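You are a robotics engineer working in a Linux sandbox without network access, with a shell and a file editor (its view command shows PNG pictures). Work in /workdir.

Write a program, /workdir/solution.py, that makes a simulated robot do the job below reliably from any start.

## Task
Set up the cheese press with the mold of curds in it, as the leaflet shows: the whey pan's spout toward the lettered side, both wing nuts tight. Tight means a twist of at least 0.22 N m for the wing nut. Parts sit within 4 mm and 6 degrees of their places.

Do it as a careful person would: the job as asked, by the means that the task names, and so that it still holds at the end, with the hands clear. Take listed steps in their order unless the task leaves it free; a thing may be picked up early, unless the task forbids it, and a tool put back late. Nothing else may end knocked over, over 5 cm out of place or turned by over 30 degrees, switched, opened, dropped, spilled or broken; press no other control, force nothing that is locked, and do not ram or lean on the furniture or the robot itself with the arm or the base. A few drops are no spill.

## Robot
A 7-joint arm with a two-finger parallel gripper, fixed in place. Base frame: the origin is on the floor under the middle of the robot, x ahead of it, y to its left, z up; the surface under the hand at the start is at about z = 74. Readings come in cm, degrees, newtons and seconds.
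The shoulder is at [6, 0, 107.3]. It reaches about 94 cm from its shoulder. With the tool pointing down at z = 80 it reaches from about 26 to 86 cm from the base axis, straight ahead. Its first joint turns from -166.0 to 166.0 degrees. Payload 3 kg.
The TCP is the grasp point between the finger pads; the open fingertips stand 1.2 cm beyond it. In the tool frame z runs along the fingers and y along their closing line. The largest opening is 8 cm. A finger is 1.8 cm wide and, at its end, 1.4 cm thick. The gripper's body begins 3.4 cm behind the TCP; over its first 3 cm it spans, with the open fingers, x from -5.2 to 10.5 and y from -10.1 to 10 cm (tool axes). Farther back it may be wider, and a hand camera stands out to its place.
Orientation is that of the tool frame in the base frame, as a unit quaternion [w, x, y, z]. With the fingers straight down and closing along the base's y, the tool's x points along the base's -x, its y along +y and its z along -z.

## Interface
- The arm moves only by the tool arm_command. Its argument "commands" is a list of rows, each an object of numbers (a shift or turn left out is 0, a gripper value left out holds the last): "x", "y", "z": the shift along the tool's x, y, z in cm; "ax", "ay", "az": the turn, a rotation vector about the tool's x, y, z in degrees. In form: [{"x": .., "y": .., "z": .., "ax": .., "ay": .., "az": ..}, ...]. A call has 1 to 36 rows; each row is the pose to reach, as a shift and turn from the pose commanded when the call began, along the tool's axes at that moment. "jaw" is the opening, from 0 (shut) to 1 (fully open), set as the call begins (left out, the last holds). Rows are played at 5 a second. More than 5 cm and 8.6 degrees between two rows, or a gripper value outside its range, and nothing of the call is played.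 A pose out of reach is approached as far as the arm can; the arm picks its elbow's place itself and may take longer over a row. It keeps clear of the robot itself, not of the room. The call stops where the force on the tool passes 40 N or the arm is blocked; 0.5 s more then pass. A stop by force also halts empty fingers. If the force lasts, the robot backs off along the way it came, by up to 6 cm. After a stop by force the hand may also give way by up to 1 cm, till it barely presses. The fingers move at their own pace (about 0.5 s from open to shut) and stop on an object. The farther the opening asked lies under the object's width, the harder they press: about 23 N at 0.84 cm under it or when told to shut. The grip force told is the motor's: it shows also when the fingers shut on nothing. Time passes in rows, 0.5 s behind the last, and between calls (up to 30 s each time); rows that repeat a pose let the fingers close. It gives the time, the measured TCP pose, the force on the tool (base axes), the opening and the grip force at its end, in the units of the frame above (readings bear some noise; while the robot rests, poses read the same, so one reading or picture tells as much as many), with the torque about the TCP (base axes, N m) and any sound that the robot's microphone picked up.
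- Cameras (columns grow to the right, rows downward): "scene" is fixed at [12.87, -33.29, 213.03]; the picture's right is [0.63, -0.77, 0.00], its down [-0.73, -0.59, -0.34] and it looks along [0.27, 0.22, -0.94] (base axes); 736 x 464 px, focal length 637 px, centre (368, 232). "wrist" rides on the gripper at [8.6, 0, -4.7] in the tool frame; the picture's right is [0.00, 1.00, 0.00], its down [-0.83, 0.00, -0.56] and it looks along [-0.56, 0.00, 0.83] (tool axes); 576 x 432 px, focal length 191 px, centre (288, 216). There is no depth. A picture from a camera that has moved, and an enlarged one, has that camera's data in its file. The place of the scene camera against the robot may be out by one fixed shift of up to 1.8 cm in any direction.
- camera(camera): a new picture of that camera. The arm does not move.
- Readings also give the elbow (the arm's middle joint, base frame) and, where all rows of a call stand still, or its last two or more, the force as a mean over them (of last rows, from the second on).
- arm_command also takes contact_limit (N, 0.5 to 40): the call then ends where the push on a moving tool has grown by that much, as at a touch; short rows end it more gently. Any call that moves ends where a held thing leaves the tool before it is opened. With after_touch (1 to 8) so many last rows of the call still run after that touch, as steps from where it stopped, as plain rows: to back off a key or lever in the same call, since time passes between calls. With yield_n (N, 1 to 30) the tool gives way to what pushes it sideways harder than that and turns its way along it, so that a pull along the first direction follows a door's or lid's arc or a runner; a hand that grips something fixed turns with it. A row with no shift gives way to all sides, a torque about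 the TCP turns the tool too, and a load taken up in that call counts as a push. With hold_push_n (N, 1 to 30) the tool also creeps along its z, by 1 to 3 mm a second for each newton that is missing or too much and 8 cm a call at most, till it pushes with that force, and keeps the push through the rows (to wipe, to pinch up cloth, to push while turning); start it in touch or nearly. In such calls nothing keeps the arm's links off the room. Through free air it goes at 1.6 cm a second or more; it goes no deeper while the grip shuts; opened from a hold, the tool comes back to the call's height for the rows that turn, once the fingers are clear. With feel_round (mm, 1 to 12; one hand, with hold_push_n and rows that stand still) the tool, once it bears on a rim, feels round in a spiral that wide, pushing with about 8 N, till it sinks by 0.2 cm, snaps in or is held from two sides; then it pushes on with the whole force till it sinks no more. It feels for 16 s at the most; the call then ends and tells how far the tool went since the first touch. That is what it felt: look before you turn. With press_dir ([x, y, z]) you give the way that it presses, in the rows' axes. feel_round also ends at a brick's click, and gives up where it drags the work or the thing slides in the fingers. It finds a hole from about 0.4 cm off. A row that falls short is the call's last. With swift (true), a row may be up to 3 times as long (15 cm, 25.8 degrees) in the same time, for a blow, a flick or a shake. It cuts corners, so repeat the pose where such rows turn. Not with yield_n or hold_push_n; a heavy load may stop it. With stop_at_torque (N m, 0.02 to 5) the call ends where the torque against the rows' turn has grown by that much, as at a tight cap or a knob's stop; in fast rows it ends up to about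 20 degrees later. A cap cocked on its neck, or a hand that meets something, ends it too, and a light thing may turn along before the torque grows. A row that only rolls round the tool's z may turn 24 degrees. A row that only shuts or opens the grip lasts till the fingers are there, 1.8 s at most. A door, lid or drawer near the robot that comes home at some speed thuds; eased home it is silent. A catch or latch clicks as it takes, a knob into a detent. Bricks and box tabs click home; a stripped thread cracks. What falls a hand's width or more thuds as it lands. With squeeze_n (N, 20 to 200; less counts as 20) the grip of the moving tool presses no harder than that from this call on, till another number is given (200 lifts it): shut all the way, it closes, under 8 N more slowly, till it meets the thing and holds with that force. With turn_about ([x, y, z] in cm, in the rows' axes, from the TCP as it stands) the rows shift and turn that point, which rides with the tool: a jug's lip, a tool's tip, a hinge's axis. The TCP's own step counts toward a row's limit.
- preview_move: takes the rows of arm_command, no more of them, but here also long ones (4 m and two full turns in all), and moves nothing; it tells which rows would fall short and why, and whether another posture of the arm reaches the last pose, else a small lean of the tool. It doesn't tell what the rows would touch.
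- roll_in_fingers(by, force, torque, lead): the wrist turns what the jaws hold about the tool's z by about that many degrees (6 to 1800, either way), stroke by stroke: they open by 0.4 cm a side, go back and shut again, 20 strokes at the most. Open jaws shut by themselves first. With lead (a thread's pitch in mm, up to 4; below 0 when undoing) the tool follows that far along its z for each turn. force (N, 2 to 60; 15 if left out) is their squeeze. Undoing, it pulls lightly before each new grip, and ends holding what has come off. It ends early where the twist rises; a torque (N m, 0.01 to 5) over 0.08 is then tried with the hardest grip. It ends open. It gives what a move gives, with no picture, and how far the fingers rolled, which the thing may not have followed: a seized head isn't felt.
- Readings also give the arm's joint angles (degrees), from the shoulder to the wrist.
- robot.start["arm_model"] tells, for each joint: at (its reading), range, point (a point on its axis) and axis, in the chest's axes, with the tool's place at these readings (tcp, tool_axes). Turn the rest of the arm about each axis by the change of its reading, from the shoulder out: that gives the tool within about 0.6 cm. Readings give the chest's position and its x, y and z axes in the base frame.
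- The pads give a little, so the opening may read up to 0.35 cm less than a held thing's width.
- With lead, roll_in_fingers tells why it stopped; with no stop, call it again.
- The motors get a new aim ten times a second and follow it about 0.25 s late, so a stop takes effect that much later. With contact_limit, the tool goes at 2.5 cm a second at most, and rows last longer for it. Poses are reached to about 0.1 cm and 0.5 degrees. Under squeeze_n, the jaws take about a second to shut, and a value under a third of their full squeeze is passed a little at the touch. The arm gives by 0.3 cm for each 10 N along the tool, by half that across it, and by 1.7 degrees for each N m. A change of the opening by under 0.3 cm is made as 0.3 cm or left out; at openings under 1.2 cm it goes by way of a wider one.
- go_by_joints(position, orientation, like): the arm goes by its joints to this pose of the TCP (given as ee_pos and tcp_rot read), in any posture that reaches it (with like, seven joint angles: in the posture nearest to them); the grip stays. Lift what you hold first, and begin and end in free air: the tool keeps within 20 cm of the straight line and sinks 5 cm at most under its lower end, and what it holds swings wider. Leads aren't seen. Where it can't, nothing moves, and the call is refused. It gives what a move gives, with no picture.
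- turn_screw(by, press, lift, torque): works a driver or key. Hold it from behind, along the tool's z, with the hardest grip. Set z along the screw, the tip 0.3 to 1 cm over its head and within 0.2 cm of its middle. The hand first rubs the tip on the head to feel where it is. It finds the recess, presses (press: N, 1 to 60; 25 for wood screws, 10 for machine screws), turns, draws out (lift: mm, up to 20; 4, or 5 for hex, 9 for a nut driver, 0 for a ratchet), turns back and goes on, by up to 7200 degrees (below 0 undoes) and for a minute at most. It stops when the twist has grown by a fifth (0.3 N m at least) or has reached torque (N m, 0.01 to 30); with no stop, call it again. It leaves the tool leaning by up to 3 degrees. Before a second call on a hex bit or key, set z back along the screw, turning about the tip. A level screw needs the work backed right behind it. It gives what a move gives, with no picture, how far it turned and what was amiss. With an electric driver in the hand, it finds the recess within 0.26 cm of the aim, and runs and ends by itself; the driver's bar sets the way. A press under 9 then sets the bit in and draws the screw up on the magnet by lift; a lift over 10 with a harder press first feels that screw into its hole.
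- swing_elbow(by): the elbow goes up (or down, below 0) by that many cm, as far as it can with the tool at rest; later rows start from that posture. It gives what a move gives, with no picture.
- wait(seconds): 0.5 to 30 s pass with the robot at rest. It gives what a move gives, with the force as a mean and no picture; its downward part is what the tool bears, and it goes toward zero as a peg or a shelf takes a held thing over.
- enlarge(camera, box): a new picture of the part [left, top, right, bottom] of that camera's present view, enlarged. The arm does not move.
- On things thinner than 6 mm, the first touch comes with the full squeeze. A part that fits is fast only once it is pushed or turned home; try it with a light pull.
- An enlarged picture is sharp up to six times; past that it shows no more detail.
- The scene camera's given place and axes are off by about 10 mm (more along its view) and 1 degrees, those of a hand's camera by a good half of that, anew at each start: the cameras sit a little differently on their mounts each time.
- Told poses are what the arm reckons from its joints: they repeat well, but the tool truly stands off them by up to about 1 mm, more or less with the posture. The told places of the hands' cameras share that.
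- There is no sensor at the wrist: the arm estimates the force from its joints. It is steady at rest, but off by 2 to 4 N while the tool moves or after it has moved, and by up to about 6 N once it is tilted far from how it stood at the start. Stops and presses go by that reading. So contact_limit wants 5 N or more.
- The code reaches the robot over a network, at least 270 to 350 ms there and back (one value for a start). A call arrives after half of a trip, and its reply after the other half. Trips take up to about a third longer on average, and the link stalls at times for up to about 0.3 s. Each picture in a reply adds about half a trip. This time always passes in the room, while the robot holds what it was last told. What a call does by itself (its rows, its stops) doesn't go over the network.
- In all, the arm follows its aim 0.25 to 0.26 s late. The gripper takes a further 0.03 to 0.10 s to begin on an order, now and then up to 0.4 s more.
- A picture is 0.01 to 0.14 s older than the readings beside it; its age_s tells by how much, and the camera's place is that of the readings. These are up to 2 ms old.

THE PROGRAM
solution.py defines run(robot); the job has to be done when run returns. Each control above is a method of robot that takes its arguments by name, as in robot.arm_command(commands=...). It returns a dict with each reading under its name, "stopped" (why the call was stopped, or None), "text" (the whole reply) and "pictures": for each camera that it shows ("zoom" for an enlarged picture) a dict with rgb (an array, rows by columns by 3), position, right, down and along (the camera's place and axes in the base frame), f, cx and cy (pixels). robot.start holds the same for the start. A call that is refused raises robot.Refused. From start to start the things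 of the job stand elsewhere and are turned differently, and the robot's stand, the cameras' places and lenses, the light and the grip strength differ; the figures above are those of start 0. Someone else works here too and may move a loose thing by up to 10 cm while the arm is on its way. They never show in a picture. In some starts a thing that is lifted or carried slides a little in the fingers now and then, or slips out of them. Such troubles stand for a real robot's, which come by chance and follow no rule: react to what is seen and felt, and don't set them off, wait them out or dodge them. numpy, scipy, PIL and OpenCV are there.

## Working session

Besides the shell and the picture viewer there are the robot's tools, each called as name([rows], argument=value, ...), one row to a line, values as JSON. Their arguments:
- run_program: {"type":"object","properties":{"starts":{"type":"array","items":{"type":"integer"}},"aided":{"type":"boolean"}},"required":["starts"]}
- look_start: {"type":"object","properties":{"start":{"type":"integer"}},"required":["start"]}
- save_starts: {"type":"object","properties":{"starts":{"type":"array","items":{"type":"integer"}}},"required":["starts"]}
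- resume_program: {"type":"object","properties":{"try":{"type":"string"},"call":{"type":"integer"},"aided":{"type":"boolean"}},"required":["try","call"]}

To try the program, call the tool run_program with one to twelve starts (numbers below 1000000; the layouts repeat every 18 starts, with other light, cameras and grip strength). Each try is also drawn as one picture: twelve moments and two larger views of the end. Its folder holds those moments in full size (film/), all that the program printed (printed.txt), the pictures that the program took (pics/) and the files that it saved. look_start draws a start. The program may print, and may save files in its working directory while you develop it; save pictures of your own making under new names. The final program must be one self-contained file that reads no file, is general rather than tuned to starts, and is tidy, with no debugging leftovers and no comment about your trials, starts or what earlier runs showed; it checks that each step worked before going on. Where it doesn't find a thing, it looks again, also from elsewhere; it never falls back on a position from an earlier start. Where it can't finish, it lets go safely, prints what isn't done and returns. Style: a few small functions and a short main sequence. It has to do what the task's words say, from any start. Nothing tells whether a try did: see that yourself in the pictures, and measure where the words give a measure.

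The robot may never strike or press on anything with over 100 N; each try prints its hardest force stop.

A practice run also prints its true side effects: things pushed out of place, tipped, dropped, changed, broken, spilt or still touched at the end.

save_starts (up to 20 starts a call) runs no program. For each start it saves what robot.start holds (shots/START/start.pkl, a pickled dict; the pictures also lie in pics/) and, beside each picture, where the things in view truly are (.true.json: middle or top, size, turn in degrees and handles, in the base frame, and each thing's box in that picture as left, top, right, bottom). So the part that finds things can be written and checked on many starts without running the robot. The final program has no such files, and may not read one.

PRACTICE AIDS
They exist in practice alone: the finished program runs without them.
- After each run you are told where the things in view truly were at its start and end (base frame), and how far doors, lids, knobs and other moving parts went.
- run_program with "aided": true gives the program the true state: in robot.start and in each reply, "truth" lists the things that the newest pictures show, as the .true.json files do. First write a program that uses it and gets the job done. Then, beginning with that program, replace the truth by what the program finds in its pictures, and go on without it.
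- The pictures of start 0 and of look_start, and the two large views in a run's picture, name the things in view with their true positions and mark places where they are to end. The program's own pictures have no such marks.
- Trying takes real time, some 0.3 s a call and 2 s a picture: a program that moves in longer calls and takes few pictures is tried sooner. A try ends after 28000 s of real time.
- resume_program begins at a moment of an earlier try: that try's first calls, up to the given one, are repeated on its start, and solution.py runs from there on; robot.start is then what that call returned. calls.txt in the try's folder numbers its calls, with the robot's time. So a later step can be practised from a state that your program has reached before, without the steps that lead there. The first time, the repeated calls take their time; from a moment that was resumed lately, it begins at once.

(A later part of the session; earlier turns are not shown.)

```bash
cd /workdir; cat dev/src/30_vision.py
```

```text
# ---------------------------------------------------------------- fitting shapes to pictures

CAMERA = pose(8.58, 0, -4.7, ry=-34.2) @ pose(rz=90)
LEVEL = np.array([1.0, 1.0, 0, 0, 0, 1.0])


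class View:
    """A picture of the hand's camera; `at` is the camera's pose once its mount's error is taken out."""

    def __init__(self, picture, mount, opening):
        self.rgb, self.f = picture['rgb'], picture['f']
        self.centre = np.array([picture['cx'], picture['cy']]) - 0.5
        self.size = np.array(self.rgb.shape[1::-1])
        self.told = pose(*picture['position'])
        axes = np.array([picture['right'], picture['down'], picture['along']]).T
        self.told[:3, :3] = Rotation.from_matrix(axes).as_matrix()
        self.at, self.tool = self.told @ mount, self.told @ inv(CAMERA)
        self.hand = hand_shape(round(opening, 1))

    def project(self, points):
        return self.f * points[..., :2] / np.maximum(points[..., 2:], 0.1) + self.centre

    def pixels(self, points):
        return self.project(apply(inv(self.at), points))

    def shows(self, pixels, border=3):
        return ((pixels > border) & (pixels < self.size - 1 - border)).all(axis=-1)

    def scale(self, point):
        """Pixels per cm at a point."""
        return self.f / max(apply(inv(self.at), point)[2], 3)

    def edges(self, shape, at, others=(), count=400):
        """Points along the shape's visible edges, and the edges' directions, in the shape's frame."""
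        eye, to_camera = self.at[:3, 3], inv(self.at) @ at
        ends = shape.points[shape.outline(apply(inv(at), eye))]
        lengths = np.linalg.norm(ends[:, 1] - ends[:, 0], axis=1)
        marks = (np.arange(3 * count) + 0.5) * lengths.sum() / (3 * count)
        k = np.searchsorted(np.cumsum(lengths), marks)
        along = unit(ends[k, 1] - ends[k, 0])
        points = ends[k, 1] - along * (np.cumsum(lengths)[k] - marks)[:, None]
        seen = self.shows(self.project(apply(to_camera, points)))
        points, along = points[seen], along[seen]
        pixels = self.project(apply(to_camera, points))
        apart = np.unique(np.round(pixels / 2), axis=0, return_index=True)[1]
        apart = np.sort(apart)[::max(1, round(len(apart) / count))]
        points, along = points[apart], along[apart]
        for cover, cover_at in [(shape, at), (self.hand, self.tool), *others]:
            seen = ~cover.hides(apply(inv(cover_at), eye), apply(inv(cover_at) @ at, points))
            points, along = points[seen], along[seen]
        return points, along

    def lines(self, points, along, at):
        """The pixels of edge points and the edges' normals there."""
        pixels = self.pixels(apply(at, points))
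        return pixels, unit(self.pixels(apply(at, points + 0.02 * along)) - pixels)[:, ::-1] * [1, -1]

    def patch(self, pixels, margin):
        """The smoothed part of the picture round some pixels, and the pixel of its corner."""
        low, high = np.clip([pixels.min(axis=0) - margin - 6, pixels.max(axis=0) + margin + 6], 0, self.size - 1).astype(int)
        part = self.rgb[low[1]:high[1] + 1, low[0]:high[0] + 1]
        return cv2.GaussianBlur(np.sqrt(part + np.float32(10)), (0, 0), 0.8), low

    def nearest_edges(self, pixels, normals, reach):
        """How far along each normal the picture has an edge, and how strong that is (0 to 1)."""
        steps = np.arange(-reach - 1.5, reach + 1.6, 0.5)
        image, corner = self.patch(pixels, reach + 3)
        line = pixels[:, None] - corner + steps[:, None] * normals[:, None]
        aside = (normals[:, ::-1] * [1.5, -1.5])[:, None]
        profile = sum(sample(image, line + k * aside, cv2.INTER_CUBIC) for k in (-1, 0, 1)) / 3
        slope = np.linalg.norm(profile[:, 2:] - profile[:, :-2], axis=2)
        left, middle, right, steps = slope[:, :-2], slope[:, 1:-1], slope[:, 2:], steps[2:-2]
        peaks = np.where((middle >= left) & (middle >= right), middle, 0)
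        best = np.arange(len(pixels)), (peaks * np.exp(-(steps / reach) ** 2)).argmax(axis=1)
        bend = np.minimum(left[best] - 2 * middle[best] + right[best], -1e-6)
        offsets = steps[best[1]] + np.clip(0.25 * (left[best] - right[best]) / bend, -0.25, 0.25)
        return offsets, np.clip((peaks[best] - 0.15) / 0.45, 0, 1)


def edge_field(image, blur):
    """The edges' directions as doubled angles, so that both signs of contrast count alike."""
    field, power = np.zeros((*image.shape[:2], 2), np.float32), 0.1
    for channel in range(3):
        gx, gy = (cv2.Sobel(image[..., channel], cv2.CV_32F, *order, scale=1 / 8) for order in ((1, 0), (0, 1)))
        field[..., 0] += gx * gx - gy * gy
        field[..., 1] += 2 * gx * gy
        power += gx * gx + gy * gy
    field *= (max(blur, 1.5) / power)[..., None]
    return cv2.GaussianBlur(field, (0, 0), blur, dst=field)


def sample(image, pixels, method=cv2.INTER_LINEAR):
    return cv2.remap(image, pixels.astype(np.float32), None, method, borderMode=cv2.BORDER_REPLICATE)


def search(shape, at, views, ranges, step, others=(), pivot=None):
    """The best pose on a grid of shifts (cm) and turns (degrees) in the pivot's frame."""
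    pivot = at if pivot is None else pivot
    arm = np.linalg.norm(apply(inv(pivot) @ at, shape.cloud)[:, :2], axis=1).max()
    steps = [step] * 3 + [np.degrees(step / arm)] * 3
    axes = [np.linspace(-r, r, 2 * int(np.ceil(r / s)) + 1) for r, s in zip(ranges, steps)]
    grid = np.array(list(itertools.product(*axes)))
    turns, scores = Rotation.from_rotvec(grid[:, 3:], degrees=True).as_matrix(), np.zeros(len(grid))

    def pixels(view, points, chunk):
        moved = apply(inv(pivot) @ at, points) @ turns[chunk].transpose(0, 2, 1) + grid[chunk, None, :3]
        return view.pixels(apply(pivot, moved))

    for view in views:
        points, along = view.edges(shape, at, others, 160)
        if len(points) < 10:
            continue
        blur = max(0.8, 0.55 * step * view.scale(at[:3, 3]))
        box = list(itertools.product(*zip(points.min(axis=0), points.max(axis=0))))
        image, corner = view.patch(pixels(view, box, slice(None)).reshape(-1, 2), 3 * blur)
        field = edge_field(image, blur)
        for chunk in np.array_split(np.arange(len(grid)), len(grid) // 500 + 1):
            first = pixels(view, points, chunk)
            tx, ty = np.moveaxis(unit(pixels(view, points + 0.05 * along, chunk) - first), -1, 0)
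            found = sample(field, first - corner) * view.shows(first)[..., None]
            scores[chunk] += np.mean(found[..., 0] * (ty * ty - tx * tx) - found[..., 1] * 2 * tx * ty, axis=1)
    return pivot @ pose(*grid[scores.argmax()]) @ inv(pivot) @ at


def fit(shape, at, views, spread=LEVEL, reach=0.3, others=(), pivot=None, mount=None):
    """Pulls the shape's edges onto the pictures' edges. Gives its pose and the share of edges found.

    spread tells how far the pose may be off, in the pivot's frame. With mount, the camera's mount
    error is fitted along with it, and that matrix and the views are updated.
    """
    pivot = at if pivot is None else pivot
    spread = np.r_[spread, np.repeat([1.5, 1.0], 3) * (mount is not None)]
    free, x, start = spread > 0, np.zeros(12), np.eye(4) if mount is None else mount.copy()

    def arrange(values):
        x[free] = values
        if mount is not None:
            mount[:] = start @ pose(*x[6:])
            for view in views:
                view.at = view.told @ mount
        return pivot @ pose(*x[:6]) @ inv(pivot) @ at

    def misfit(values):
        now, errors = arrange(values), [values / spread[free]]
        for view, points, pixels, normals, weight, span in matches:
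            error = 3 * np.sum((view.pixels(apply(now, points)) - pixels) * normals, axis=1) / span
            errors.append(np.sign(error) * np.sqrt(weight * np.log1p(error ** 2)))
        return np.concatenate(errors)

    for share in (1, 0.7, 0.45, 0.3, 0.2, 0.1):
        now, matches, found = arrange(x[free]), [], []
        for view in views:
            points, along = view.edges(shape, now, others)
            if len(points) < 10:
                continue
            scale = view.scale(apply(now, points.mean(axis=0)))
            span = max(2.0, max(share * reach, 0.07) * scale)
            pixels, normals = view.lines(points, along, now)
            offsets, strength = view.nearest_edges(pixels, normals, span)
            matches.append((view, points, pixels + offsets[:, None] * normals, normals, strength * 60 / len(points), span))
            found.append(strength * (np.abs(offsets) < max(1.0, 0.045 * scale)))
        if not matches:
            return at, 0.0
        now = arrange(least_squares(misfit, x[free], method='lm', x_scale=spread[free], max_nfev=5 * (free.sum() + 1)).x)
    return now, float(np.concatenate(found).mean())


def locate(kind, at, views, shift, turn=0.0, others=()):
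    """The pose of a level thing that lies within shift (cm) and turn (degrees) of a guess."""
    turn, step = turn * bool(kind.period), max(shift / 7, 0.1)
    at = search(kind.shape, at, views, [shift, shift, 0, 0, 0, turn], step, others)
    if step > 0.15:
        at = search(kind.shape, at, views, [2 * step, 2 * step, 0, 0, 0, min(turn, 20 * step)], max(step / 3, 0.1), others)
    at, quality = fit(kind.shape, at, views, [1, 1, 0, 0, 0, 5 * bool(kind.period)], 0.15, others)
    return at, quality / kind.clear
```

```bash
cd /workdir; cat dev/src/40_find.py
```

```text
# ---------------------------------------------------------------- finding things on the table

CELL = 0.4
CHART = np.dstack(np.meshgrid(np.arange(-30, 115, CELL), np.arange(-80, 110, CELL)))
AWAY = np.linalg.norm(CHART - SHOULDER, axis=2)


def paint(mask, pixels, faces):
    for corners in (16 * pixels[faces].clip(-5000, 5000)).astype(np.int32):
        cv2.fillConvexPoly(mask, corners, 1, shift=4)
    return mask


def widened(mask, cells):
    return cv2.distanceTransform(np.uint8(mask == 0), cv2.DIST_L2, 5) <= cells


def chart_pixels(view, level):
    return view.pixels(np.dstack([CHART, np.full(AWAY.shape, TABLE + level)]))


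def tints(view):
    """The picture's colours, at half its size, against the table's, which is the commonest one near the hand."""
    logs = np.log(cv2.pyrDown(view.rgb) + np.float32(8)) @ np.float32([[1 / 3, 1, 0], [1 / 3, -1, -1], [1 / 3, 0, 1]])
    pixels = chart_pixels(view, 0)
    nearby = view.shows(pixels) & (AWAY > 35) & (AWAY < 80) & (np.linalg.norm(CHART - view.tool[:2, 3], axis=2) < 50)
    found = sample(logs, pixels / 2)[nearby][::20]
    tree = cKDTree(found[:, 1:])
    commonest = found[tree.query_ball_point(found[:, 1:], 0.02, return_length=True).argmax(), 1:]
    return logs - np.median(found[tree.query_ball_point(commonest, 0.03)], axis=0)


def likeness(colours, tint):
    """How much (0 to 1) the colours are like a tint, or like its blend with the table's."""
    size = np.hypot(*tint[1:])
    share = colours[..., 1:] @ tint[1:] / size ** 2
    aside = np.linalg.norm(colours[..., 1:] - share[..., None] * tint[1:], axis=-1)
    return (np.clip(np.minimum(2 * share - 0.5, 4.5 - 2 * share), 0, 1)
            * np.exp(-(aside / (0.02 + 0.3 * size)) ** 2 - ((colours[..., 0] - tint[0]) / 0.7) ** 4))


def bareness(colours):
    return np.clip(2 - np.linalg.norm(colours[..., 1:], axis=-1) / 0.03, 0, 1) * (np.abs(colours[..., 0] + 0.1) < 0.55)


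def main_patch(mask):
    """The convex hull of a mask's largest patch, less its thin runners."""
    outlines = cv2.findContours(np.uint8(mask), cv2.RETR_EXTERNAL, cv2.CHAIN_APPROX_SIMPLE)[0]
    patch = cv2.fillPoly(np.zeros(mask.shape, np.uint8), sorted(outlines, key=cv2.contourArea)[-1:], 1)
    core = cv2.findNonZero(np.uint8(~widened(patch == 0, 6 / CELL)))
    return mask if core is None else widened(cv2.fillConvexPoly(0 * patch, cv2.convexHull(core), 1), 6.8 / CELL)


class Survey:
    """What wide pictures show of the table, apart from the hand and the things that are known."""

    def __init__(self, views, known):
        self.views, self.known, self.tints = views, [], [tints(view) for view in views]
        self.covers = [paint(np.zeros(view.rgb.shape[:2], np.uint8), view.pixels(apply(view.tool, view.hand.points)), view.hand.faces)
                       for view in views]
        self.top = main_patch(cv2.blur(self.chart(bareness, 0), (9, 9)) > 0.7)
        for thing in known:
            self.explain(thing)

    def explain(self, thing):
        self.known.append((thing.kind.shape, thing.at))
        for view, cover in zip(self.views, self.covers):
            own = paint(0 * cover, view.pixels(apply(thing.at, thing.kind.shape.points)), thing.kind.shape.faces)
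            cover |= cv2.dilate(own, np.ones((7, 7)))

    def mean(self, measure, pixels, unseen=0.0, axis=()):
        """A measure of the colours at each picture's pixels, as a mean over the pictures that show them."""
        total, count = 0.01 * unseen, 0.01
        for view, tint, cover, where in zip(self.views, self.tints, self.covers, pixels):
            shown = view.shows(where) * (sample(cover, where) == 0)
            total, count = total + np.sum(measure(sample(tint, where / 2)) * shown, axis), count + np.sum(shown, axis)
        return np.float32(total / count)

    def chart(self, measure, level, unseen=0.0):
        return self.mean(measure, [chart_pixels(view, level) for view in self.views], unseen)

    def guesses(self, kind):
        """Poses at which a footprint is filled with the kind's colour and has bare table round it."""
        alike = self.chart(lambda colours: likeness(colours, kind.tint), kind.level)
        bare, inland = self.chart(bareness, kind.level, 0.8), ~widened(~self.top, 2 / CELL) & (AWAY < 102)
        half, gap = int((np.abs(kind.shape.points[:, :2]).max() * 1.2 + kind.level + 3) / CELL), 0.5 + 0.7 * kind.level
        found, best = [], []
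        for turn in kind.turns(5 if half > 30 else 20):
            corners = apply(pose(rz=turn), kind.shape.points)[:, :2] / CELL + half
            inside = paint(np.zeros((2 * half + 1,) * 2, np.uint8), corners, kind.shape.faces)
            ring = widened(inside, (gap + 1.5) / CELL) & ~widened(inside, gap / CELL)
            score = cv2.filter2D(alike, -1, inside / inside.sum()) * cv2.filter2D(bare, -1, ring / ring.sum()) * inland
            peaks = (score == cv2.dilate(score, np.ones((9, 9)))) & (score > 0.12)
            found += [(value, pose(*place, TABLE, rz=turn)) for value, place in zip(score[peaks], CHART[peaks])]
        found.sort(key=lambda guess: -guess[0])
        for value, at in found[:200]:
            if value > 0.4 * found[0][0] and not any(near(at, other, 3.5, 45 if half > 30 and kind.period == 360 else 999) for _, other in best):
                best.append((value, at))
        return best[:8]

    def colour_share(self, kind, at):
        cloud = kind.shape.cloud[::len(kind.shape.cloud) // 300 + 1]
        pixels = [view.pixels(apply(at, cloud)) - 1e4 * kind.shape.hides(apply(inv(at), view.at[:3, 3]), cloud)[:, None]
                  for view in self.views]
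        return self.mean(lambda colours: likeness(colours, kind.tint), [p[None] for p in pixels], axis=None)

    def judge(self, kind, at, least):
        """The thing that fits best near a guess, and how sure that is (0 to 1)."""
        shift, turn = 6.0 if kind is LEAFLET else 1.0 + 0.4 * kind.level, 7 if kind.shape.high[0] > 5 else 30
        at, quality = locate(kind, at, self.views, shift, turn, self.known)
        return quality * self.colour_share(kind, at) * (quality > least), Thing(kind, at)

    def find(self, kind, least=0.45, toppled=False):
        """The surest thing of a kind that is not yet known, or None."""
        best, thing = 0.12, None
        for value, at in self.guesses(kind):
            starts = [(kind, at)]
            if toppled and kind in TOPPLED:
                starts += [(TOPPLED[kind], at @ pose(rz=turn)) for turn in TOPPLED[kind].turns(45)]
            if value ** 0.5 > best:
                score, found = max((self.judge(*start, least) for start in starts), key=lambda pair: pair[0])
                if score * value ** 0.5 > best:
                    best, thing = score * value ** 0.5, found
        if thing:
            self.explain(thing)
        return thing

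    def scenery(self):
        """Points on walls along the table's far edges, and on whatever else of some size stands on it."""
        rim = cv2.findContours(np.uint8(self.top), cv2.RETR_EXTERNAL, cv2.CHAIN_APPROX_NONE)[0][0][::4, 0]
        rim = CHART[rim[:, 1], rim[:, 0]]
        along = np.roll(rim, 2, axis=0) - np.roll(rim, -2, axis=0)
        walls = rim[rim[:, 0] * along[:, 1] > rim[:, 1] * along[:, 0]]
        foreign = np.uint8((self.chart(bareness, 0, 1) < 0.3) & self.top & (AWAY > 55))
        clutter = CHART[::4, ::4][widened(cv2.erode(foreign, np.ones((9, 9))), 6 / CELL)[::4, ::4]]
        return np.vstack([np.c_[places, np.full(len(places), TABLE + z)] for places, top in ((walls, 70), (clutter, 12))
                          for z in np.arange(0, top, 1.6)])
```

```bash
cd /workdir; cat dev/src/50_arm.py
```

```text
# ---------------------------------------------------------------- the arm


class Trouble(Exception):
    """A step did not work out."""


class Arm:
    """Moves the tool in the base frame and takes pictures; `at` is where the tool is believed to be."""

    def __init__(self, robot):
        self.robot, self.mount, self.bias = robot, np.eye(4), np.zeros(3)
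        self.lens = robot.start['pictures']['wrist']
        self.take(robot.start)

    def take(self, reading, aim=None):
        """Readings are noisy, so the aim counts as reached unless they clearly differ from it."""
        self.reading = reading
        w, x, y, z = reading['tcp_rot']
        self.at = pose(*(reading['ee_pos'] + self.bias))
        self.at[:3, :3] = Rotation.from_quat([x, y, z, w]).as_matrix()
        if aim is not None and not reading['stopped'] and near(self.at, aim, 0.25, 1.2):
            self.at = aim
        return reading['stopped']

    @property
    def width(self):
        return self.reading['grip_width']

    @property
    def holds(self):
        return self.width > 0.12

    @property
    def torque(self):
        return self.reading['moment'][2]

    @property
    def joints(self):
        return np.array(self.reading['joint angles'])

    @property
    def twist(self):
        return polar(self.at, self.joints[6])[3]

    def view(self, picture):
        view = View(picture, self.mount, self.width)
        self.bias += 0.3 * (view.tool[:3, 3] - self.reading['ee_pos'] - self.bias)
        self.at = view.tool
        return view

    def look(self, points=None, margin=1.0):
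        """A picture, enlarged so that it holds the points and a margin (cm) round them."""
        if points is not None:
            size = np.array(self.lens['rgb'].shape[1::-1])
            points = apply(inv(self.at @ CAMERA @ self.mount), points)
            depth = np.maximum(points[:, 2:], 1.0)
            pixels = self.lens['f'] * points[:, :2] / depth + size / 2
            slack = self.lens['f'] * margin / depth
            low, high = np.clip((pixels - slack).min(axis=0), 0, size), np.clip((pixels + slack).max(axis=0), 0, size)
            half = size / 2 * max(1 / 6, ((high - low) / size).max())
            middle = np.clip((low + high) / 2, half, size - half)
            if half[0] < 0.47 * size[0]:
                box = np.r_[middle - half, middle + half].round().tolist()
                return self.view(self.robot.enlarge(camera='wrist', box=box)['pictures']['zoom'])
        return self.view(self.robot.camera(camera='wrist')['pictures']['wrist'])

    def panorama(self):
        """A picture with three times the detail, put together from enlarged parts of evened brightness."""
        whole = self.robot.camera(camera='wrist')['pictures']['wrist']
        rgb = cv2.resize(whole['rgb'], None, fx=3, fy=3, interpolation=cv2.INTER_CUBIC)
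        height, width = whole['rgb'].shape[:2]
        for left, top in itertools.product((0, width, 2 * width), (0, height)):
            box = [left / 3, top / 3, (left + width) / 3, (top + height) / 3]
            part = self.robot.enlarge(camera='wrist', box=box)['pictures']['zoom']['rgb']
            tile = rgb[top:top + height, left:left + width]
            wanted, given = (cv2.blur(image + np.float32(5), (81, 81)) for image in (tile, part))
            tile[:] = np.clip(part * wanted / given, 0, 255)
        return self.view({**whole, 'rgb': rgb, **{key: 3 * whole[key] for key in ('f', 'cx', 'cy')}})

    def play(self, steps, **options):
        rows = [dict(zip(('x', 'y', 'z', 'ax', 'ay', 'az'), map(float, step))) for step in steps]
        return self.take(self.robot.arm_command(commands=rows, **options), self.at @ pose(*steps[-1]))

    def move(self, goal, speed=14.0, **options):
        """A straight move that starts and ends softly (speed in cm/s). Gives why it stopped, if it did."""
        step = unpose(inv(self.at) @ goal)
        rows = min(int(max(np.linalg.norm(step[:3]) * 5 / speed, np.linalg.norm(step[3:]) / 5)) + 1, 36)
        share = np.arange(1, rows + 1) / rows if 'contact_limit' in options else eased(rows)
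        return self.play(np.outer(share, step), **options)

    def go(self, goal, speed=14.0):
        """A move through free air."""
        self.move(goal, speed)
        self.expect(goal)

    def sink(self, goal, touch=12):
        """A slow move down among the things, which ends at any touch."""
        self.move(goal, 2.5, contact_limit=touch)
        self.expect(goal)

    def glide(self, goal, roll):
        """A move round the robot's axis that brings the last joint to about roll."""
        begin, end = polar(self.at, self.joints[6]), polar(goal, roll)
        length = np.abs(end - begin) * [np.radians(max(begin[1], end[1])), 1, 1, 0, 0, 0]
        turn = abs(end[0] - begin[0] + end[3] - begin[3]) + np.linalg.norm((end - begin)[4:])
        rows = int(max(np.linalg.norm(length) / 2.8, turn / 5)) + 2
        path = [unpolar(begin + (end - begin) * share) for share in eased(rows)]
        for first in range(0, rows, 36):
            if self.play([unpose(inv(self.at) @ at) for at in path[first:first + 36]]):
                break
        self.expect(goal)

    def roll_to(self, twist):
        turn = self.twist - twist
        goal, rows = self.at @ pose(rz=turn), int(abs(turn) / 20) + 1
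        self.play([(0, 0, 0, 0, 0, turn * row / rows) for row in range(1, rows + 1)])
        self.expect(goal)

    def screw(self, angle, pace):
        """Rolls on along a nut's thread, by pace degrees a row. Gives whether the twist ended that early."""
        rows = int(angle / pace) + 1
        for part in np.array_split(np.full(rows, angle / rows), rows // 35 + 1):
            turns = np.cumsum([*part, 0])
            if self.play([(0, 0, PITCH * turn / 360, 0, 0, turn) for turn in turns], stop_at_torque=0.5):
                return True
        return False

    def expect(self, goal):
        if self.reading['stopped'] or not near(self.at, goal, 1.0, 4.0):
            raise Trouble(f'the arm did not arrive ({self.reading["stopped"] or "out of reach"})')

    def swing(self, goal, joints):
        """A move by the joints, into a given posture."""
        x, y, z, w = Rotation.from_matrix(goal[:3, :3]).as_quat().tolist()
        try:
            reading = self.robot.go_by_joints(position=(goal[:3, 3] - self.bias).tolist(), orientation=[w, x, y, z],
                                              like=joints.tolist())
        except self.robot.Refused as refusal:
            raise Trouble(f'the arm cannot go there ({refusal})') from None
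        self.take(reading, goal)
        self.expect(goal)

    def fingers(self, opening, **options):
        for _ in range(3):
            self.play(np.zeros((2, 6)), jaw=float(np.clip(opening / 8, 0, 1)), **options)
            if abs(self.width - opening) < 0.4 or self.reading['finger_force'] > 8:
                break


def eased(rows):
    share = np.arange(1, rows + 1) / rows
    return 3 * share ** 2 - 2 * share ** 3


def bearing(at):
    """A pose's azimuth and distance from the first joint's axis."""
    out = at[:2, 3] - SHOULDER
    return heading(out), np.linalg.norm(out)


def polar(at, roll):
    """A tool pose as azimuth, radius, height, twist (the one nearest to the last joint's roll) and lean."""
    azimuth, radius = bearing(at)
    lean = Rotation.align_vectors(-at[:3, 2], [0, 0, 1])[0]
    twist = wrap(heading(lean.inv().apply(at[:3, 0])) - azimuth - 180 + roll) - roll
    return np.r_[azimuth, radius, at[2, 3], twist, apply(pose(rz=-azimuth), lean.as_rotvec(degrees=True))[:2]]


def unpolar(values):
    azimuth, radius, z, twist, rx, ry = values
    return pose(*SHOULDER, rz=azimuth) @ pose(radius, 0, z, rx, ry) @ tool_pose(0, 0, 0, 180 + twist)


def balls(xs, ys, zs, radius, margin):
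    """Rows of (x, y, z, radius, wanted margin) that line a box."""
    axes = [np.linspace(min(v) + radius, max(v) - radius, int(np.ceil((np.ptp(v) - 2 * radius) / (1.4 * radius))) + 1)
            for v in (xs, ys, zs)]
    return [(*p, radius, margin) for p in itertools.product(*axes) if any(v in (a[0], a[-1]) for v, a in zip(p, axes))]


@functools.cache
def hand_balls(opening):
    rows = (balls((-2.1, 2.1), (-10.1, 10.1), (-10.5, -3.4), 1.2, 1.0) + balls((-5.2, -2.4), (-1.6, 1.6), (-8.6, -4.7), 0.8, 1.0)
            + balls((-3, 3), (-9.5, 9.5), (-14.5, -10.5), 1.8, 1.2)
            + [(3 * np.cos(a), 3 * np.sin(a), z, 1.5, 1.2) for a in np.arange(12) * np.pi / 6 for z in (-11.8, -14)]
            + [(9.0, y, -6.7, 1.65, 1.0) for y in (-0.4, 0.4)] + [(x, 0, 0.4 * x - 10.7, 0.9, 1.0) for x in (3, 4.2, 5.4, 6.6)])
    for s in (-1, 1):
        inner = opening / 2
        rows += balls((-0.9, 0.9), (s * inner, s * (inner + 1.4)), (-0.5, 1.2), 0.45, 0.2)
        rows += [(x, s * (inner + y), z, 0.7, 0.4) for x in (-0.3, 0.3) for y, z in ((1.5, -1.2), (2.1, -2.1), (2.1, -3))]
    return np.array(rows)


class Chain:
    """The arm's kinematics, worked out for many postures at once."""

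    def __init__(self, start):
        model = start['arm_model']
        self.zero, self.limits = np.array(model['at']), np.array(model['range'])
        self.points, self.axes = np.array(model['point']) + start['chest position'], unit(np.array(model['axis']))
        self.tool = pose(*np.add(model['tcp'], start['chest position']))
        self.tool[:3, :3] = Rotation.from_matrix(np.array(model['tool_axes']).T).as_matrix()
        wrist, ahead, left = self.points[5], self.axes[4], self.axes[5]
        forearm = [(0, 0, 5), (0, 4.5, 5), (0, 8.5, 5), (5, 9, 4), (10, 9, 4), (14, 8, 4.2), (18, 5, 5.5), (23, 1, 6), (30, 0, 6)]
        head = [apply(self.tool, (0, 0, z)) for z in (-17, -21, -25)]
        self.balls = ([(4, wrist - back * ahead + side * left, r) for back, side, r in forearm]
                      + [(5, p, 4.8) for p in head + [(head[1] + wrist) / 2]])

    def links(self, joints):
        """For each posture and joint, how the link behind that joint has moved from the model's posture."""
        moves = np.tile(np.eye(4), (len(joints), 7, 1, 1))
        turns = Rotation.from_rotvec(((joints - self.zero)[..., None] * self.axes).reshape(-1, 3), degrees=True)
        moves[..., :3, :3] = turns.as_matrix().reshape(-1, 7, 3, 3)
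        moves[..., :3, 3] = self.points - np.einsum('nkij,kj->nki', moves[..., :3, :3], self.points)
        for k in range(1, 7):
            moves[:, k] = moves[:, k - 1] @ moves[:, k]
        return moves

    def follow(self, goals, joints, rounds=6, weights=np.ones(7)):
        """Joint angles for tool poses, reached from the given ones by least motion, and their margins to the limits."""
        for _ in range(rounds):
            moves = self.links(joints)
            axes = np.einsum('nkij,kj->nki', moves[..., :3, :3], self.axes)
            points = np.einsum('nkij,kj->nki', moves[..., :3, :3], self.points) + moves[..., :3, 3]
            tools = moves[:, 6] @ self.tool
            turn = Rotation.from_matrix(goals[:, :3, :3] @ tools[:, :3, :3].transpose(0, 2, 1)).as_rotvec()
            error = np.c_[goals[:, :3, 3] - tools[:, :3, 3], 30 * turn]
            slopes = np.dstack([np.cross(axes, tools[:, None, :3, 3] - points), 30 * axes]) * weights[:, None]
            step = np.degrees(slopes @ np.linalg.solve(slopes.transpose(0, 2, 1) @ slopes + 0.5 * np.eye(6), error[..., None]))[..., 0]
            joints = joints + step / np.maximum(1, np.abs(step).max(axis=1, keepdims=True) / 20)
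            joints[:, 3] = np.maximum(joints[:, 3], 34)
        margins = np.minimum(joints - self.limits[:, 0], self.limits[:, 1] - joints) / [1, 1, 1, 0.4, 1, 1, 1]
        return joints, np.where(np.linalg.norm(error, axis=1) < 0.3, margins.min(axis=1), -1)

    def solve(self, goals, swivels):
        """The same for given angles of the third joint, which swings the elbow aside."""
        azimuth = heading((goals[:, :2, 3] - SHOULDER).T)
        joints = np.tile([0.0, 10, 0, 110, 0, 60, 0], (len(goals), 1))
        joints[:, 0], joints[:, 2], joints[:, 6] = azimuth - swivels, swivels, azimuth - heading(goals[:, :2, 0].T) + 180
        joints = self.follow(goals, joints, 12, np.arange(7) != 2)[0]
        joints[:, 6] = wrap(joints[:, 6] - self.limits[6].mean()) + self.limits[6].mean()
        return self.follow(goals, joints, 3, np.arange(7) != 2)

    def room(self, joints, obstacles):
        """The forearm's and wrist's distance from the obstacles, in wanted margins."""
        moves = self.links(joints)
        gaps = [obstacles.query(moves[:, k, :3, :3] @ p + moves[:, k, :3, 3], distance_upper_bound=12)[0] - r
                for k, p, r in self.balls]
        return np.min(gaps, axis=0) / 2.0


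def hand_room(tools, opening, obstacles):
    """The hand's distance from the obstacles and the table, in wanted margins, at these poses and over them."""
    rows = hand_balls(opening)
    centres = rows[:, :3] @ tools[:, :3, :3].transpose(0, 2, 1) + tools[:, None, :3, 3]
    gaps = np.min([obstacles.query(centres + [0, 0, up], distance_upper_bound=4)[0] for up in (0, 3, 7)], axis=0)
    return ((np.minimum(gaps, centres[..., 2] - TABLE) - rows[:, 3]) / rows[:, 4]).min(axis=1)


@dataclass
class Stance:
    at: np.ndarray
    swivel: float = 0.0
    cost: float = 0.0


PARKING = 6.0  # what it costs, against an awkward stance, to set a part down and take it anew


@dataclass
class Plan:
    cost: float
    thing: Thing
    grip: Grip = None
    pick: Stance = None
    put: Stance = None


def best_stance(chain, tools, grip, obstacles):
    """Of several tool poses the one that the arm comes down to with most room; its cost is infinite if none will do."""
    tools = np.array(tools)
    hand = np.min([hand_room(np.array([grip.raking(at, share) @ at for at in tools]), grip.opening, obstacles) for share in (0, 1)], axis=0)
    picks, swivels = np.array(list(itertools.product(np.argsort(-hand, kind='stable'), (0, -25, 25, -45, 45)))).T
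    usable = hand[picks] >= min(0.3, hand.max())
    tools, hand, swivels = tools[picks[usable]], hand[picks[usable]], swivels[usable]
    joints, margin, room = None, np.inf, np.inf
    for up, back in (1, 0), (0.65, 0), (0.4, 0), (0.2, 0), (0, 0), (0, 1), (0.2, 1), (0.4, 1):
        if back and not grip.pull:
            break
        goals = np.array([raised(grip.raking(at, back) @ at, up * max(TABLE + 27 - at[2, 3], 0)) for at in tools])
        joints, spare = chain.solve(goals, swivels) if joints is None else chain.follow(goals, joints)
        margin, room = np.minimum(margin, spare), np.minimum(room, chain.room(joints, obstacles))
    costs = (3 * np.maximum(1.6 - hand, 0) ** 2 + 3 * np.maximum(1.6 - room, 0) ** 2 + np.maximum(1 - margin / 25, 0) ** 2
             + np.abs(swivels) / 80 + np.abs(joints[:, 6] + 20) / 400 + np.maximum(1 - (joints[:, 3] - 34) / 20, 0) ** 2)
    costs[(np.minimum(hand, room) < 0.3) | (margin < 5)] = np.inf
    k = costs.argmin()
    return Stance(tools[k], swivels[k], costs[k])
```

```bash
cd /workdir; cat dev/src/60_steps.py
```

```text
# ---------------------------------------------------------------- what is where

SAFE = TABLE + 29.0
HELD, SLID = np.array([0.06, 0.04, 0.06, 0.7, 0.7, 0.7]), np.array([0.4, 0.05, 0.4, 1.0, 6.0, 1.5])


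class Bench:
    """The things on the table as far as they are known, and the looks that keep them known."""

    def __init__(self, robot):
        self.arm, self.chain = Arm(robot), Chain(robot.start)
        self.things, self.press, self.scenery, self.top = [], None, np.zeros((0, 3)), None
        self.held, self.hold, self.last_seen, self.refuted = None, None, {}, []

    def obstacles(self, without=None, axis=None):
        points = np.vstack([self.scenery] + [apply(t.at, t.kind.shape.cloud) for t in self.things if t is not without])
        if axis is not None:
            points = points[np.linalg.norm(points[:, :2] - axis[:2, 3], axis=1) > 0.7]
        return cKDTree(points)

    def others(self, thing, shift=np.eye(4)):
        """What may hide a thing; with shift, as it would stand if the press had moved so."""
        if self.held:
            self.held.at = self.arm.at @ self.hold
        return [(t.kind.shape, shift @ t.at if t.seated else t.at) for t in self.things
                if t is not thing and (t is self.held or apart(t.at, thing.at) < 25)]

    def aloft(self, at, swivel=0.0):
        """The pose over another at which the hand and its load pass over everything, and its joint angles."""
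        points = hand_balls(8.0)[:, :3]
        if self.held:
            points = np.vstack([points, apply(self.hold, self.held.kind.shape.points)])
        at = raised(at, max(SAFE - apply(at, points)[:, 2].min(), 0))
        outward = unit(at[:2, 3] - SHOULDER) * np.sign(np.hypot(*at[:2, 3]) - 55)
        tools = np.array([pose(*-back * outward) @ at for back in range(0, 20, 2)])
        joints, margin = self.chain.solve(tools, np.full(len(tools), swivel))
        k = np.argmax((margin > 4) & (joints[:, 3] > 38))
        return tools[k], joints[k]

    def rise(self):
        up = self.aloft(self.arm.at)[0]
        if up[2, 3] > self.arm.at[2, 3] + 0.5:
            self.arm.go(up)

    def travel(self, at, swivel=0.0):
        """Up and across, to the air over a pose."""
        arm = self.arm
        self.rise()
        goal, joints = self.aloft(at, swivel)
        arm.glide(goal, joints[6])
        while abs(arm.joints[2] - swivel) > 10:
            before = arm.joints[2]
            arm.swing(goal, self.chain.solve(goal[None], [before + np.clip(swivel - before, -30, 30)])[0][0])
            if abs(arm.joints[2] - swivel) > abs(before - swivel) - 5:
                break

    def lookout(self, azimuth, radius=38, height=48, twist=0):
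        self.travel(unpolar([azimuth, radius, TABLE + height, twist, 0, 0]))
        return self.arm.panorama()

    def find_press(self):
        for azimuth in 30, 0, 60:
            self.press = Survey([self.lookout(azimuth)], []).find(PRESS, 0.3)
            if self.press and self.calibrate():
                self.things.append(self.press)
                return
        raise Trouble('the press is not to be seen')

    def calibrate(self):
        """Sees the press from all round, which gives its pose and the error of the camera's mount."""
        press, views, fits = self.press, [], []
        for turn, tilt, height in (-90, 20, 34), (-90, 0, 31), (0, 0, 32), (0, 25, 34), (45, 0, 41), (90, 0, 31), (90, 20, 34), (170, 0, 32):
            self.travel(tool_pose(*press.at[:2, 3], TABLE + height, bearing(press.at)[0] + 180 + turn, tilt))
            views.append(self.arm.look(press.points, 2.0))
        at, mount = search(PRESS.shape, press.at, views, [2, 2, 0, 0, 0, 5], 0.4), self.arm.mount.copy()
        for reach in 1.2, 0.5:
            at = fit(PRESS.shape, at, views, [2, 2, 0, 0, 0, 5], reach, mount=mount)[0]
        for turn in 0, 180:
            start = search(PRESS.shape, at @ pose(rz=turn), views, [0.2, 0.6, 0, 0, 0, 0], 0.1)
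            fits.append(fit(PRESS.shape, start, views, [1, 1, 0, 0, 0, 3], 0.4, mount=mount) + (mount.copy(),))
        press.at, quality, mount = max(fits, key=lambda f: f[1])
        if quality > 0.5:
            self.arm.mount = mount
        return quality > 0.5

    def find_parts(self):
        survey = Survey([self.lookout(bearing(self.press.at)[0] + aside) for aside in (32, 0, -32)], self.things)
        found = [survey.find(LEAFLET, 0.3)] + [survey.find(kind) for kind in LARGEST_FIRST]
        self.things += [thing for thing in found if thing]
        self.scenery, self.top = survey.scenery(), survey.top
        for kind in dict.fromkeys(LARGEST_FIRST):
            self.loose(kind)

    def loose(self, kind):
        """The parts of a kind that are not yet seated, once those that are missing have been looked for."""
        for _ in range(LARGEST_FIRST.count(kind) - sum(t.kind.name == kind.name for t in self.things)):
            self.seek(kind)
        return [t for t in self.things if t.kind.name == kind.name and not t.seated]

    def seek(self, kind):
        """Looks for a part, first where it was seen last, then all over the table."""
        (azimuth, radius), (ahead, over_press) = bearing(self.last_seen.get(kind.name, self.press.at)), bearing(self.press.at)
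        for lookout in ((azimuth, np.clip(radius - 6, 38, 66), 38), (ahead + 32,), (ahead - 32,),
                        (ahead, over_press), (ahead, over_press, 44, 90), (ahead, over_press, 44, -90), (ahead, over_press, 44, 170)):
            survey = Survey([self.lookout(*lookout)], self.things)
            while thing := survey.find(kind, toppled=kind.name in self.last_seen):
                if sum(t.kind is thing.kind and apart(t.at, thing.at) < 1 for t in self.refuted) < 2:
                    self.things.append(thing)
                    return

    def forget(self, thing, why):
        self.things.remove(thing)
        self.last_seen[thing.kind.name] = thing.at
        return Trouble(f'the {thing.kind.name} {why}')

    def sight(self, thing, shift, turn, least=0.5):
        """Looks at a resting thing anew; it has to be about where it was."""
        view = self.arm.look(thing.points, shift + 0.5)
        at, quality = locate(thing.kind, thing.at, [view], shift, turn, self.others(thing))
        if quality < least:
            self.refuted.append(thing)
            raise self.forget(thing, 'is not where it was')
        thing.at = at

    def fit_press(self, at):
        view, others = self.arm.look(apply(at, PRESS.shape.points)), self.others(self.press, at @ inv(self.press.at))
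        if len(view.edges(PRESS.shape, at, others)[0]) < 80:
            return at, 0.0
        return fit(PRESS.shape, at, [view], [0.1, 0.1, 0, 0, 0, 0.4], 0.25, others)

    def check_press(self):
        """Follows the press, and what is on it, if it has been nudged or moved. Gives whether it was seen."""
        press = self.press
        at, quality = self.fit_press(press.at)
        if 0 < quality < 0.65:
            load = [(self.held.kind.shape, self.held.at)] if self.held else []
            moved = self.fit_press(locate(PRESS, press.at, [self.arm.look()], 11, 25, load)[0])
            at, quality = max((at, quality), moved, key=lambda f: f[1])
        if quality > 0.5:
            shift = at @ inv(press.at)
            for thing in [press] + [t for t in self.things if t.seated]:
                thing.at = shift @ thing.at
        return quality > 0.5

    def inspect(self):
        """Measures how the part sits in the fingers, where it may have slid."""
        arm, thing = self.arm, self.held
        shape, others = thing.kind.shape, self.others(thing)
        view = arm.look(thing.points)
        at, quality = fit(shape, thing.at, [view], HELD, 0.3, others, view.tool)
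        slid = search(shape, thing.at, [view], [0.9, 0, 0.9, 0, 14, 0], 0.15, others, view.tool)
        slid, better = fit(shape, slid, [view], SLID, 0.3, others, view.tool)
        if better > quality + 0.06:
            at, quality = slid, better
        if quality < 0.25 or not arm.holds:
            raise Trouble(f'the {thing.kind.name} is not in the fingers as it was')
        self.hold = inv(view.tool) @ at


# ---------------------------------------------------------------- taking and placing

NUDGES = [(0, 0), (0, 0), (1, 0), (-1, 0), (0, 1), (0, -1)]


class Handling(Bench):
    def __init__(self, robot):
        super().__init__(robot)
        self.tried, self.opening = collections.Counter(), 8.0

    def seat(self, step):
        kind, x, z = step
        seat = self.press.at @ pose(x, 0, z)
        if kind in (FOLLOWER, PUSHER):
            seat[:2, 3] = next(t for t in self.things if t.kind is (MOLD if kind is FOLLOWER else FOLLOWER)).at[:2, 3]
        return pose(*seat[:3, 3], rz=bearing(seat)[0] + 70) if kind is NUT else seat

    def stance(self, kind, grip, at, obstacles):
        return best_stance(self.chain, [at @ pose(rz=turn) @ grip.at for turn in kind.turns()], grip, obstacles)

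    def plan(self, thing, seat=None):
        """The cheapest way to take a thing and seat it; without a stance at the seat it has to be parked first."""
        kind, best = thing.kind, Plan(np.inf, thing)
        around, around_seat = self.obstacles(thing), self.obstacles(thing, seat)
        for cost, grip in sorted(((g.cost + self.tried[g], g) for g in kind.grips), key=lambda pair: pair[0]):
            if cost >= best.cost:
                break
            pick, put = self.stance(kind, grip, thing.at, around), None
            if grip.use == 'rake' and around.query(apply(grip.raking(pick.at) @ thing.at, kind.shape.cloud))[0].min() < 1:
                continue
            if grip.use == 'seat' and seat is not None and cost + pick.cost < best.cost:
                put = self.stance(kind, grip, seat, around_seat)
                put = put if put.cost < PARKING else None
            best = min(best, Plan(cost + pick.cost + (put.cost if put else PARKING), thing, grip, pick, put), key=lambda p: p.cost)
        return best

    def choose(self, step):
        """The plan for a step's part or, if that cannot be reached, for moving its nearest neighbour away."""
        loose = self.loose(step[0])
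        if not loose:
            raise Trouble(f'the {step[0].name} is not to be seen')
        plan = min((self.plan(thing, self.seat(step)) for thing in loose), key=lambda p: p.cost)
        neighbours = [t for t in self.things if t.kind.grips and not t.seated and 0 < apart(t.at, plan.thing.at) < 22]
        for neighbour in sorted(neighbours, key=lambda t: apart(t.at, plan.thing.at)):
            plan = plan if plan.grip else self.plan(neighbour)
        if not plan.grip:
            raise self.forget(loose[0], 'cannot be reached')
        return plan

    def reach(self, plan):
        """Brings the open fingers down round a part, which is checked on the way for having been moved."""
        arm, thing = self.arm, plan.thing
        hold, self.opening = inv(plan.pick.at) @ thing.at, plan.grip.opening
        self.travel(plan.pick.at, plan.pick.swivel)
        arm.fingers(self.opening)
        self.sight(thing, 1.5, 12, 0.4)
        self.tried[plan.grip] += 1
        arm.sink(raised(thing.at @ inv(hold), 6))
        self.sight(thing, 0.5, 4, 0.55)
        arm.sink(raised(thing.at @ inv(hold), 2.5))
        arm.sink(thing.at @ inv(hold), 8)

    def rake(self, plan):
        """Draws a bar that lies too far out to be gripped nearer, with a finger behind it."""
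        arm, begin = self.arm, self.arm.at
        arm.move(plan.grip.raking(begin) @ begin, 2.5, contact_limit=9)
        plan.thing.at = pose(*(arm.at - begin)[:2, 3] * 0.9) @ plan.thing.at
        self.tried[plan.grip] -= 1
        arm.go(plan.grip.raking(begin, -0.1) @ arm.at, 4)

    def lift(self, plan):
        arm, thing, grip = self.arm, plan.thing, plan.grip
        arm.fingers(0, squeeze_n=thing.kind.squeeze)
        if abs(arm.width - grip.width) > min(0.45, grip.width / 2):
            raise self.forget(thing, 'is not between the fingers')
        self.held, self.hold = thing, inv(arm.at) @ thing.at
        self.tried[grip] -= 1
        arm.go(raised(arm.at, 3), 6)
        self.inspect()
        if grip.use == 'stand':
            thing.kind, self.hold = next(kind for kind in TOPPLED if TOPPLED[kind] is thing.kind), self.hold @ grip.upright

    def over(self, place, height):
        """The tool's pose that brings the held part over a place, turned as little as its symmetry allows."""
        turn, period = heading((inv(place) @ self.arm.at @ self.hold)[:2, 0]), self.held.kind.period
        return raised(place, height) @ pose(rz=turn - wrap(turn, period) if period else turn) @ inv(self.hold)

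    def lower(self, place, height, depth=0.3):
        """Lets the held part down from a height till it bears on something. Gives how far over the place that is."""
        arm = self.arm
        arm.sink(self.over(place, height))
        arm.move(self.over(place, -depth), 2.0, contact_limit=7)
        if not arm.holds:
            raise Trouble(f'the {self.held.kind.name} left the fingers')
        return (arm.at @ self.hold)[2, 3] - place[2, 3]

    def let_go(self, place):
        arm, thing = self.arm, self.held
        thing.at = place @ pose(rz=heading((inv(place) @ arm.at @ self.hold)[:2, 0]))
        arm.fingers(self.opening)
        self.held = None

    def park(self):
        """Sets the held part down in the roomiest place within easy reach."""
        thing, obstacles = self.held, self.obstacles(self.held)
        outline = thing.kind.shape.cloud[::len(thing.kind.shape.cloud) // 60 + 1]
        inland = ~widened(~self.top, (np.abs(outline[:, :2]).max() + 5) / CELL) & (AWAY > 42) & (AWAY < 68)
        places = [pose(*xy, TABLE, rz=turn) for xy in CHART[::8, ::8][inland[::8, ::8]] for turn in thing.kind.turns(45)]
        rooms = [obstacles.query(apply(at, outline) * [1, 1, 0] + [0, 0, TABLE + 1])[0].min() for at in places]
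        grip = Grip(inv(self.hold), 0, self.opening)
        choices = [(places[k], self.stance(thing.kind, grip, places[k], obstacles)) for k in np.argsort(rooms)[:-25:-1] if rooms[k] > 1]
        choices = [(place, stance) for place, stance in choices if stance.cost < np.inf]
        if not choices:
            raise Trouble(f'there is no room to set the {thing.kind.name} down')
        place, stance = min(choices, key=lambda choice: choice[1].cost)
        self.travel(stance.at, stance.swivel)
        self.lower(place, 2.5, 0.0)
        self.let_go(place)

    def carry(self, plan):
        """Brings the held part over the press and sees where that stands, from aside if the part hides it."""
        self.travel(plan.put.at, plan.put.swivel)
        self.inspect()
        above, seen = self.arm.at, self.check_press()
        for aside in sorted((above @ pose(y=y) for y in (12, -12)), key=lambda at: abs(bearing(at)[1] - 50)):
            if not seen:
                self.arm.go(aside)
                seen = self.check_press()
                self.arm.go(above)
        if not seen:
            raise Trouble('the press is not to be seen')

    def put(self, step):
        arm, thing, kind = self.arm, self.held, self.held.kind
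        for nudge in NUDGES:
            arm.sink(self.over(self.seat(step), kind.entry + 1.5))
            self.check_press()
            self.inspect()
            rest = self.lower(pose(*0.2 * arm.at[:2, :2] @ nudge) @ self.seat(step), kind.entry + 0.5)
            NOTE('seat', kind.name, rest)
            if rest < 0.3:
                break
            arm.go(raised(arm.at, kind.entry + 1 - rest), 4)
        else:
            raise Trouble(f'the {kind.name} does not go into its place')
        self.let_go(self.seat(step))
        arm.go(raised(arm.at, 5), 8)
        self.check_press()
        self.sight(thing, 0.5, 4, 0.45)
        off = unpose(inv(self.seat(step)) @ thing.at)
        if np.linalg.norm(off[:2]) > (0.45 if kind is SPRING else 0.3) or abs(wrap(off[5], kind.period or 1)) > 4:
            raise Trouble(f'the {kind.name} sits beside its place')
        thing.seated = True

    def recover(self, step=None):
        """Frees the hand. A part that has left it over its seat is first looked for there."""
        arm, thing = self.arm, self.held
        if thing:
            arm.fingers(0)
            thing.at = arm.at @ self.hold
            if arm.holds:
                self.park()
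            elif step and thing.kind is step[0] and apart(thing.at, self.seat(step)) < 3:
                self.let_go(self.seat(step))
            else:
                self.held = None
                self.forget(thing, 'has slipped out')
        arm.fingers(self.opening)
        self.rise()


# ---------------------------------------------------------------- the job

TIGHT = 0.3             # N m: the twist asked for, with a margin for the error of its reading
FORK = 3.0              # the opening at which the fingers' edges drive a nut's wings
SNUG = TABLE + 21.95    # under this height a nut is about to meet the top bar


class Job(Handling):
    def rod_top(self, x):
        """Measures a rod's end from two sides; the wrist ends wound back for the first turn of the nut."""
        arm, tip, views = self.arm, self.press.at @ pose(x, 0, ROD_TOP), []
        for twist in -20, 160:
            arm.roll_to(twist)
            views.append(arm.look(apply(tip, [(0, 0, 0), (0, 0, -1)]), 0.8))
        tip, quality = fit(ROD_END, search(ROD_END, tip, views, [0.4, 0.4, 0, 0, 0, 0], 0.1), views, [0.3, 0.3, 0.2, 0, 0, 0], 0.15)
        if quality < 0.45:
            raise Trouble("the rod's end is not to be seen")
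        return tip

    def start_nut(self, step):
        """Sets the held nut on its rod's end, into which it sinks a little, and gives it its first turn."""
        arm, nut = self.arm, self.held
        for nudge in NUDGES:
            arm.sink(self.over(self.seat(step), ROD_TOP - step[2] + 2.0))
            tip = self.rod_top(step[1])
            self.inspect()
            place = pose(*tip[:2, 3], tip[2, 3] - 0.6, rz=heading((arm.at @ self.hold)[:2, 0]))
            rest = self.lower(pose(*0.15 * arm.at[:2, :2] @ nudge) @ place, 1.0)
            NOTE('seat', nut.kind.name, rest)
            if rest < 0.25:
                break
            arm.go(raised(arm.at, 1.5), 4)
        else:
            raise Trouble('the wing nut does not go onto its rod')
        arm.screw(arm.twist + 60, 12)
        self.let_go(place)
        self.sight_nut(nut)
        nut.seated = True

    def sight_nut(self, nut):
        view = self.arm.look(nut.points)
        at = search(NUT.shape, nut.at, [view], [0.4, 0.4, 0, 0, 0, 90], 0.1)
        at, quality = fit(NUT.shape, at, [view], [0.1, 0.1, 0.1, 0, 0, 5], 0.2)
        if quality < 0.4:
            raise Trouble('a wing nut is not on its rod')
        nut.at = at

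    def straddle(self, nut):
        """Brings the open fingers round a nut on its rod, with the wrist wound back."""
        arm, azimuth = self.arm, bearing(nut.at)[0]
        if not near(pose(*arm.at[:3, 3]), pose(*nut.at[:3, 3]), 3, 1):
            self.travel(tool_pose(*nut.at[:3, 3], azimuth + 270))
            arm.fingers(self.opening)
            self.check_press()
            self.sight_nut(nut)
            arm.sink(tool_pose(*nut.at[:3, 3] + [0, 0, 2], azimuth + 270))
        self.sight_nut(nut)
        twist = (heading(nut.at[:2, 0]) - azimuth - 10) % 180 - 15
        arm.roll_to(twist)
        arm.go(tool_pose(*nut.at[:3, 3] + [0, 0, 2], azimuth + 180 + twist), 4)

    def turn_nut(self, nut):
        """Gives a nut up to half a turn, with the fingers as a fork. Gives whether it is tight."""
        arm = self.arm
        self.straddle(nut)
        arm.fingers(FORK)
        free = arm.torque
        if arm.screw(arm.twist + 60, 12 if nut.at[2, 3] > SNUG else 3):
            for _ in range(12):
                if arm.torque < free + 2 * TIGHT:
                    arm.play([(0, 0, 0, 0, 0, 1)] * 2)
        wound = arm.torque
        arm.fingers(self.opening)
        NOTE('twist', wound - arm.torque, nut.at[2, 3])
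        return wound - arm.torque > TIGHT

    def run_down(self, nut):
        """Screws a nut down to just over the top bar, so that neither nut tips the bars."""
        for _ in range(20):
            if nut.at[2, 3] < SNUG + PITCH / 2:
                return True
            if self.turn_nut(nut) and nut.at[2, 3] > SNUG + PITCH:
                raise Trouble('a wing nut jams on its rod')
        nut.seated = False
        raise Trouble('a wing nut does not take its thread')

    def tighten(self):
        """Tightens the nuts in turn, till each one is still tight after the other."""
        tight = []
        for nut in [t for t in self.things if t.kind is NUT] * 12:
            tight.append(self.turn_nut(nut))
            if tight[-3:] == [True] * 3:
                return True
        return False

    def install(self, step):
        """Takes a step of the leaflet one move further. Gives whether it is done."""
        kind = step[0]
        thing = next((t for t in self.things if t.kind is kind and t.seated and apart(t.at, self.seat(step)) < 3), None)
        if not thing:
            plan = self.choose(step)
            self.reach(plan)
            if plan.grip.use == 'rake':
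                self.rake(plan)
                return False
            self.lift(plan)
            if not plan.put:
                self.park()
                return False
            self.carry(plan)
            (self.start_nut if kind is NUT else self.put)(step)
            thing = plan.thing
        return kind is not NUT or self.run_down(thing)

    def insist(self, action, failure, *step):
        """Repeats an action till it is done, and frees the hand in between."""
        for attempt in range(10):
            try:
                if attempt:
                    self.recover(*step)
                if action(*step):
                    return
            except Trouble as trouble:
                print(f'Again: {trouble}.')
        raise Trouble(failure)

    def withdraw(self):
        """Leaves the hand empty and clear. A part that finds no better place is set down right where it is."""
        arm = self.arm
        with contextlib.suppress(Trouble):
            self.recover()
        if self.held:
            lowest = apply(arm.at @ self.hold, self.held.kind.shape.points)[:, 2].min()
            arm.move(raised(arm.at, TABLE - lowest), 2.5, contact_limit=7)
            self.let_go(arm.at @ self.hold)
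        with contextlib.suppress(Trouble):
            self.travel(unpolar([bearing(arm.at)[0], 40, TABLE + 45, 0, 0, 0]))


def run(robot):
    job = Job(robot)
    try:
        job.find_press()
        job.find_parts()
        for step in STEPS:
            job.insist(job.install, f'the {step[0].name} is not in its place', step)
        job.insist(job.tighten, 'the wing nuts are not tight')
        print('The press is set up and both wing nuts are tight.')
    except Trouble as trouble:
        print(f'Not done: {trouble}.')
    job.withdraw()
```

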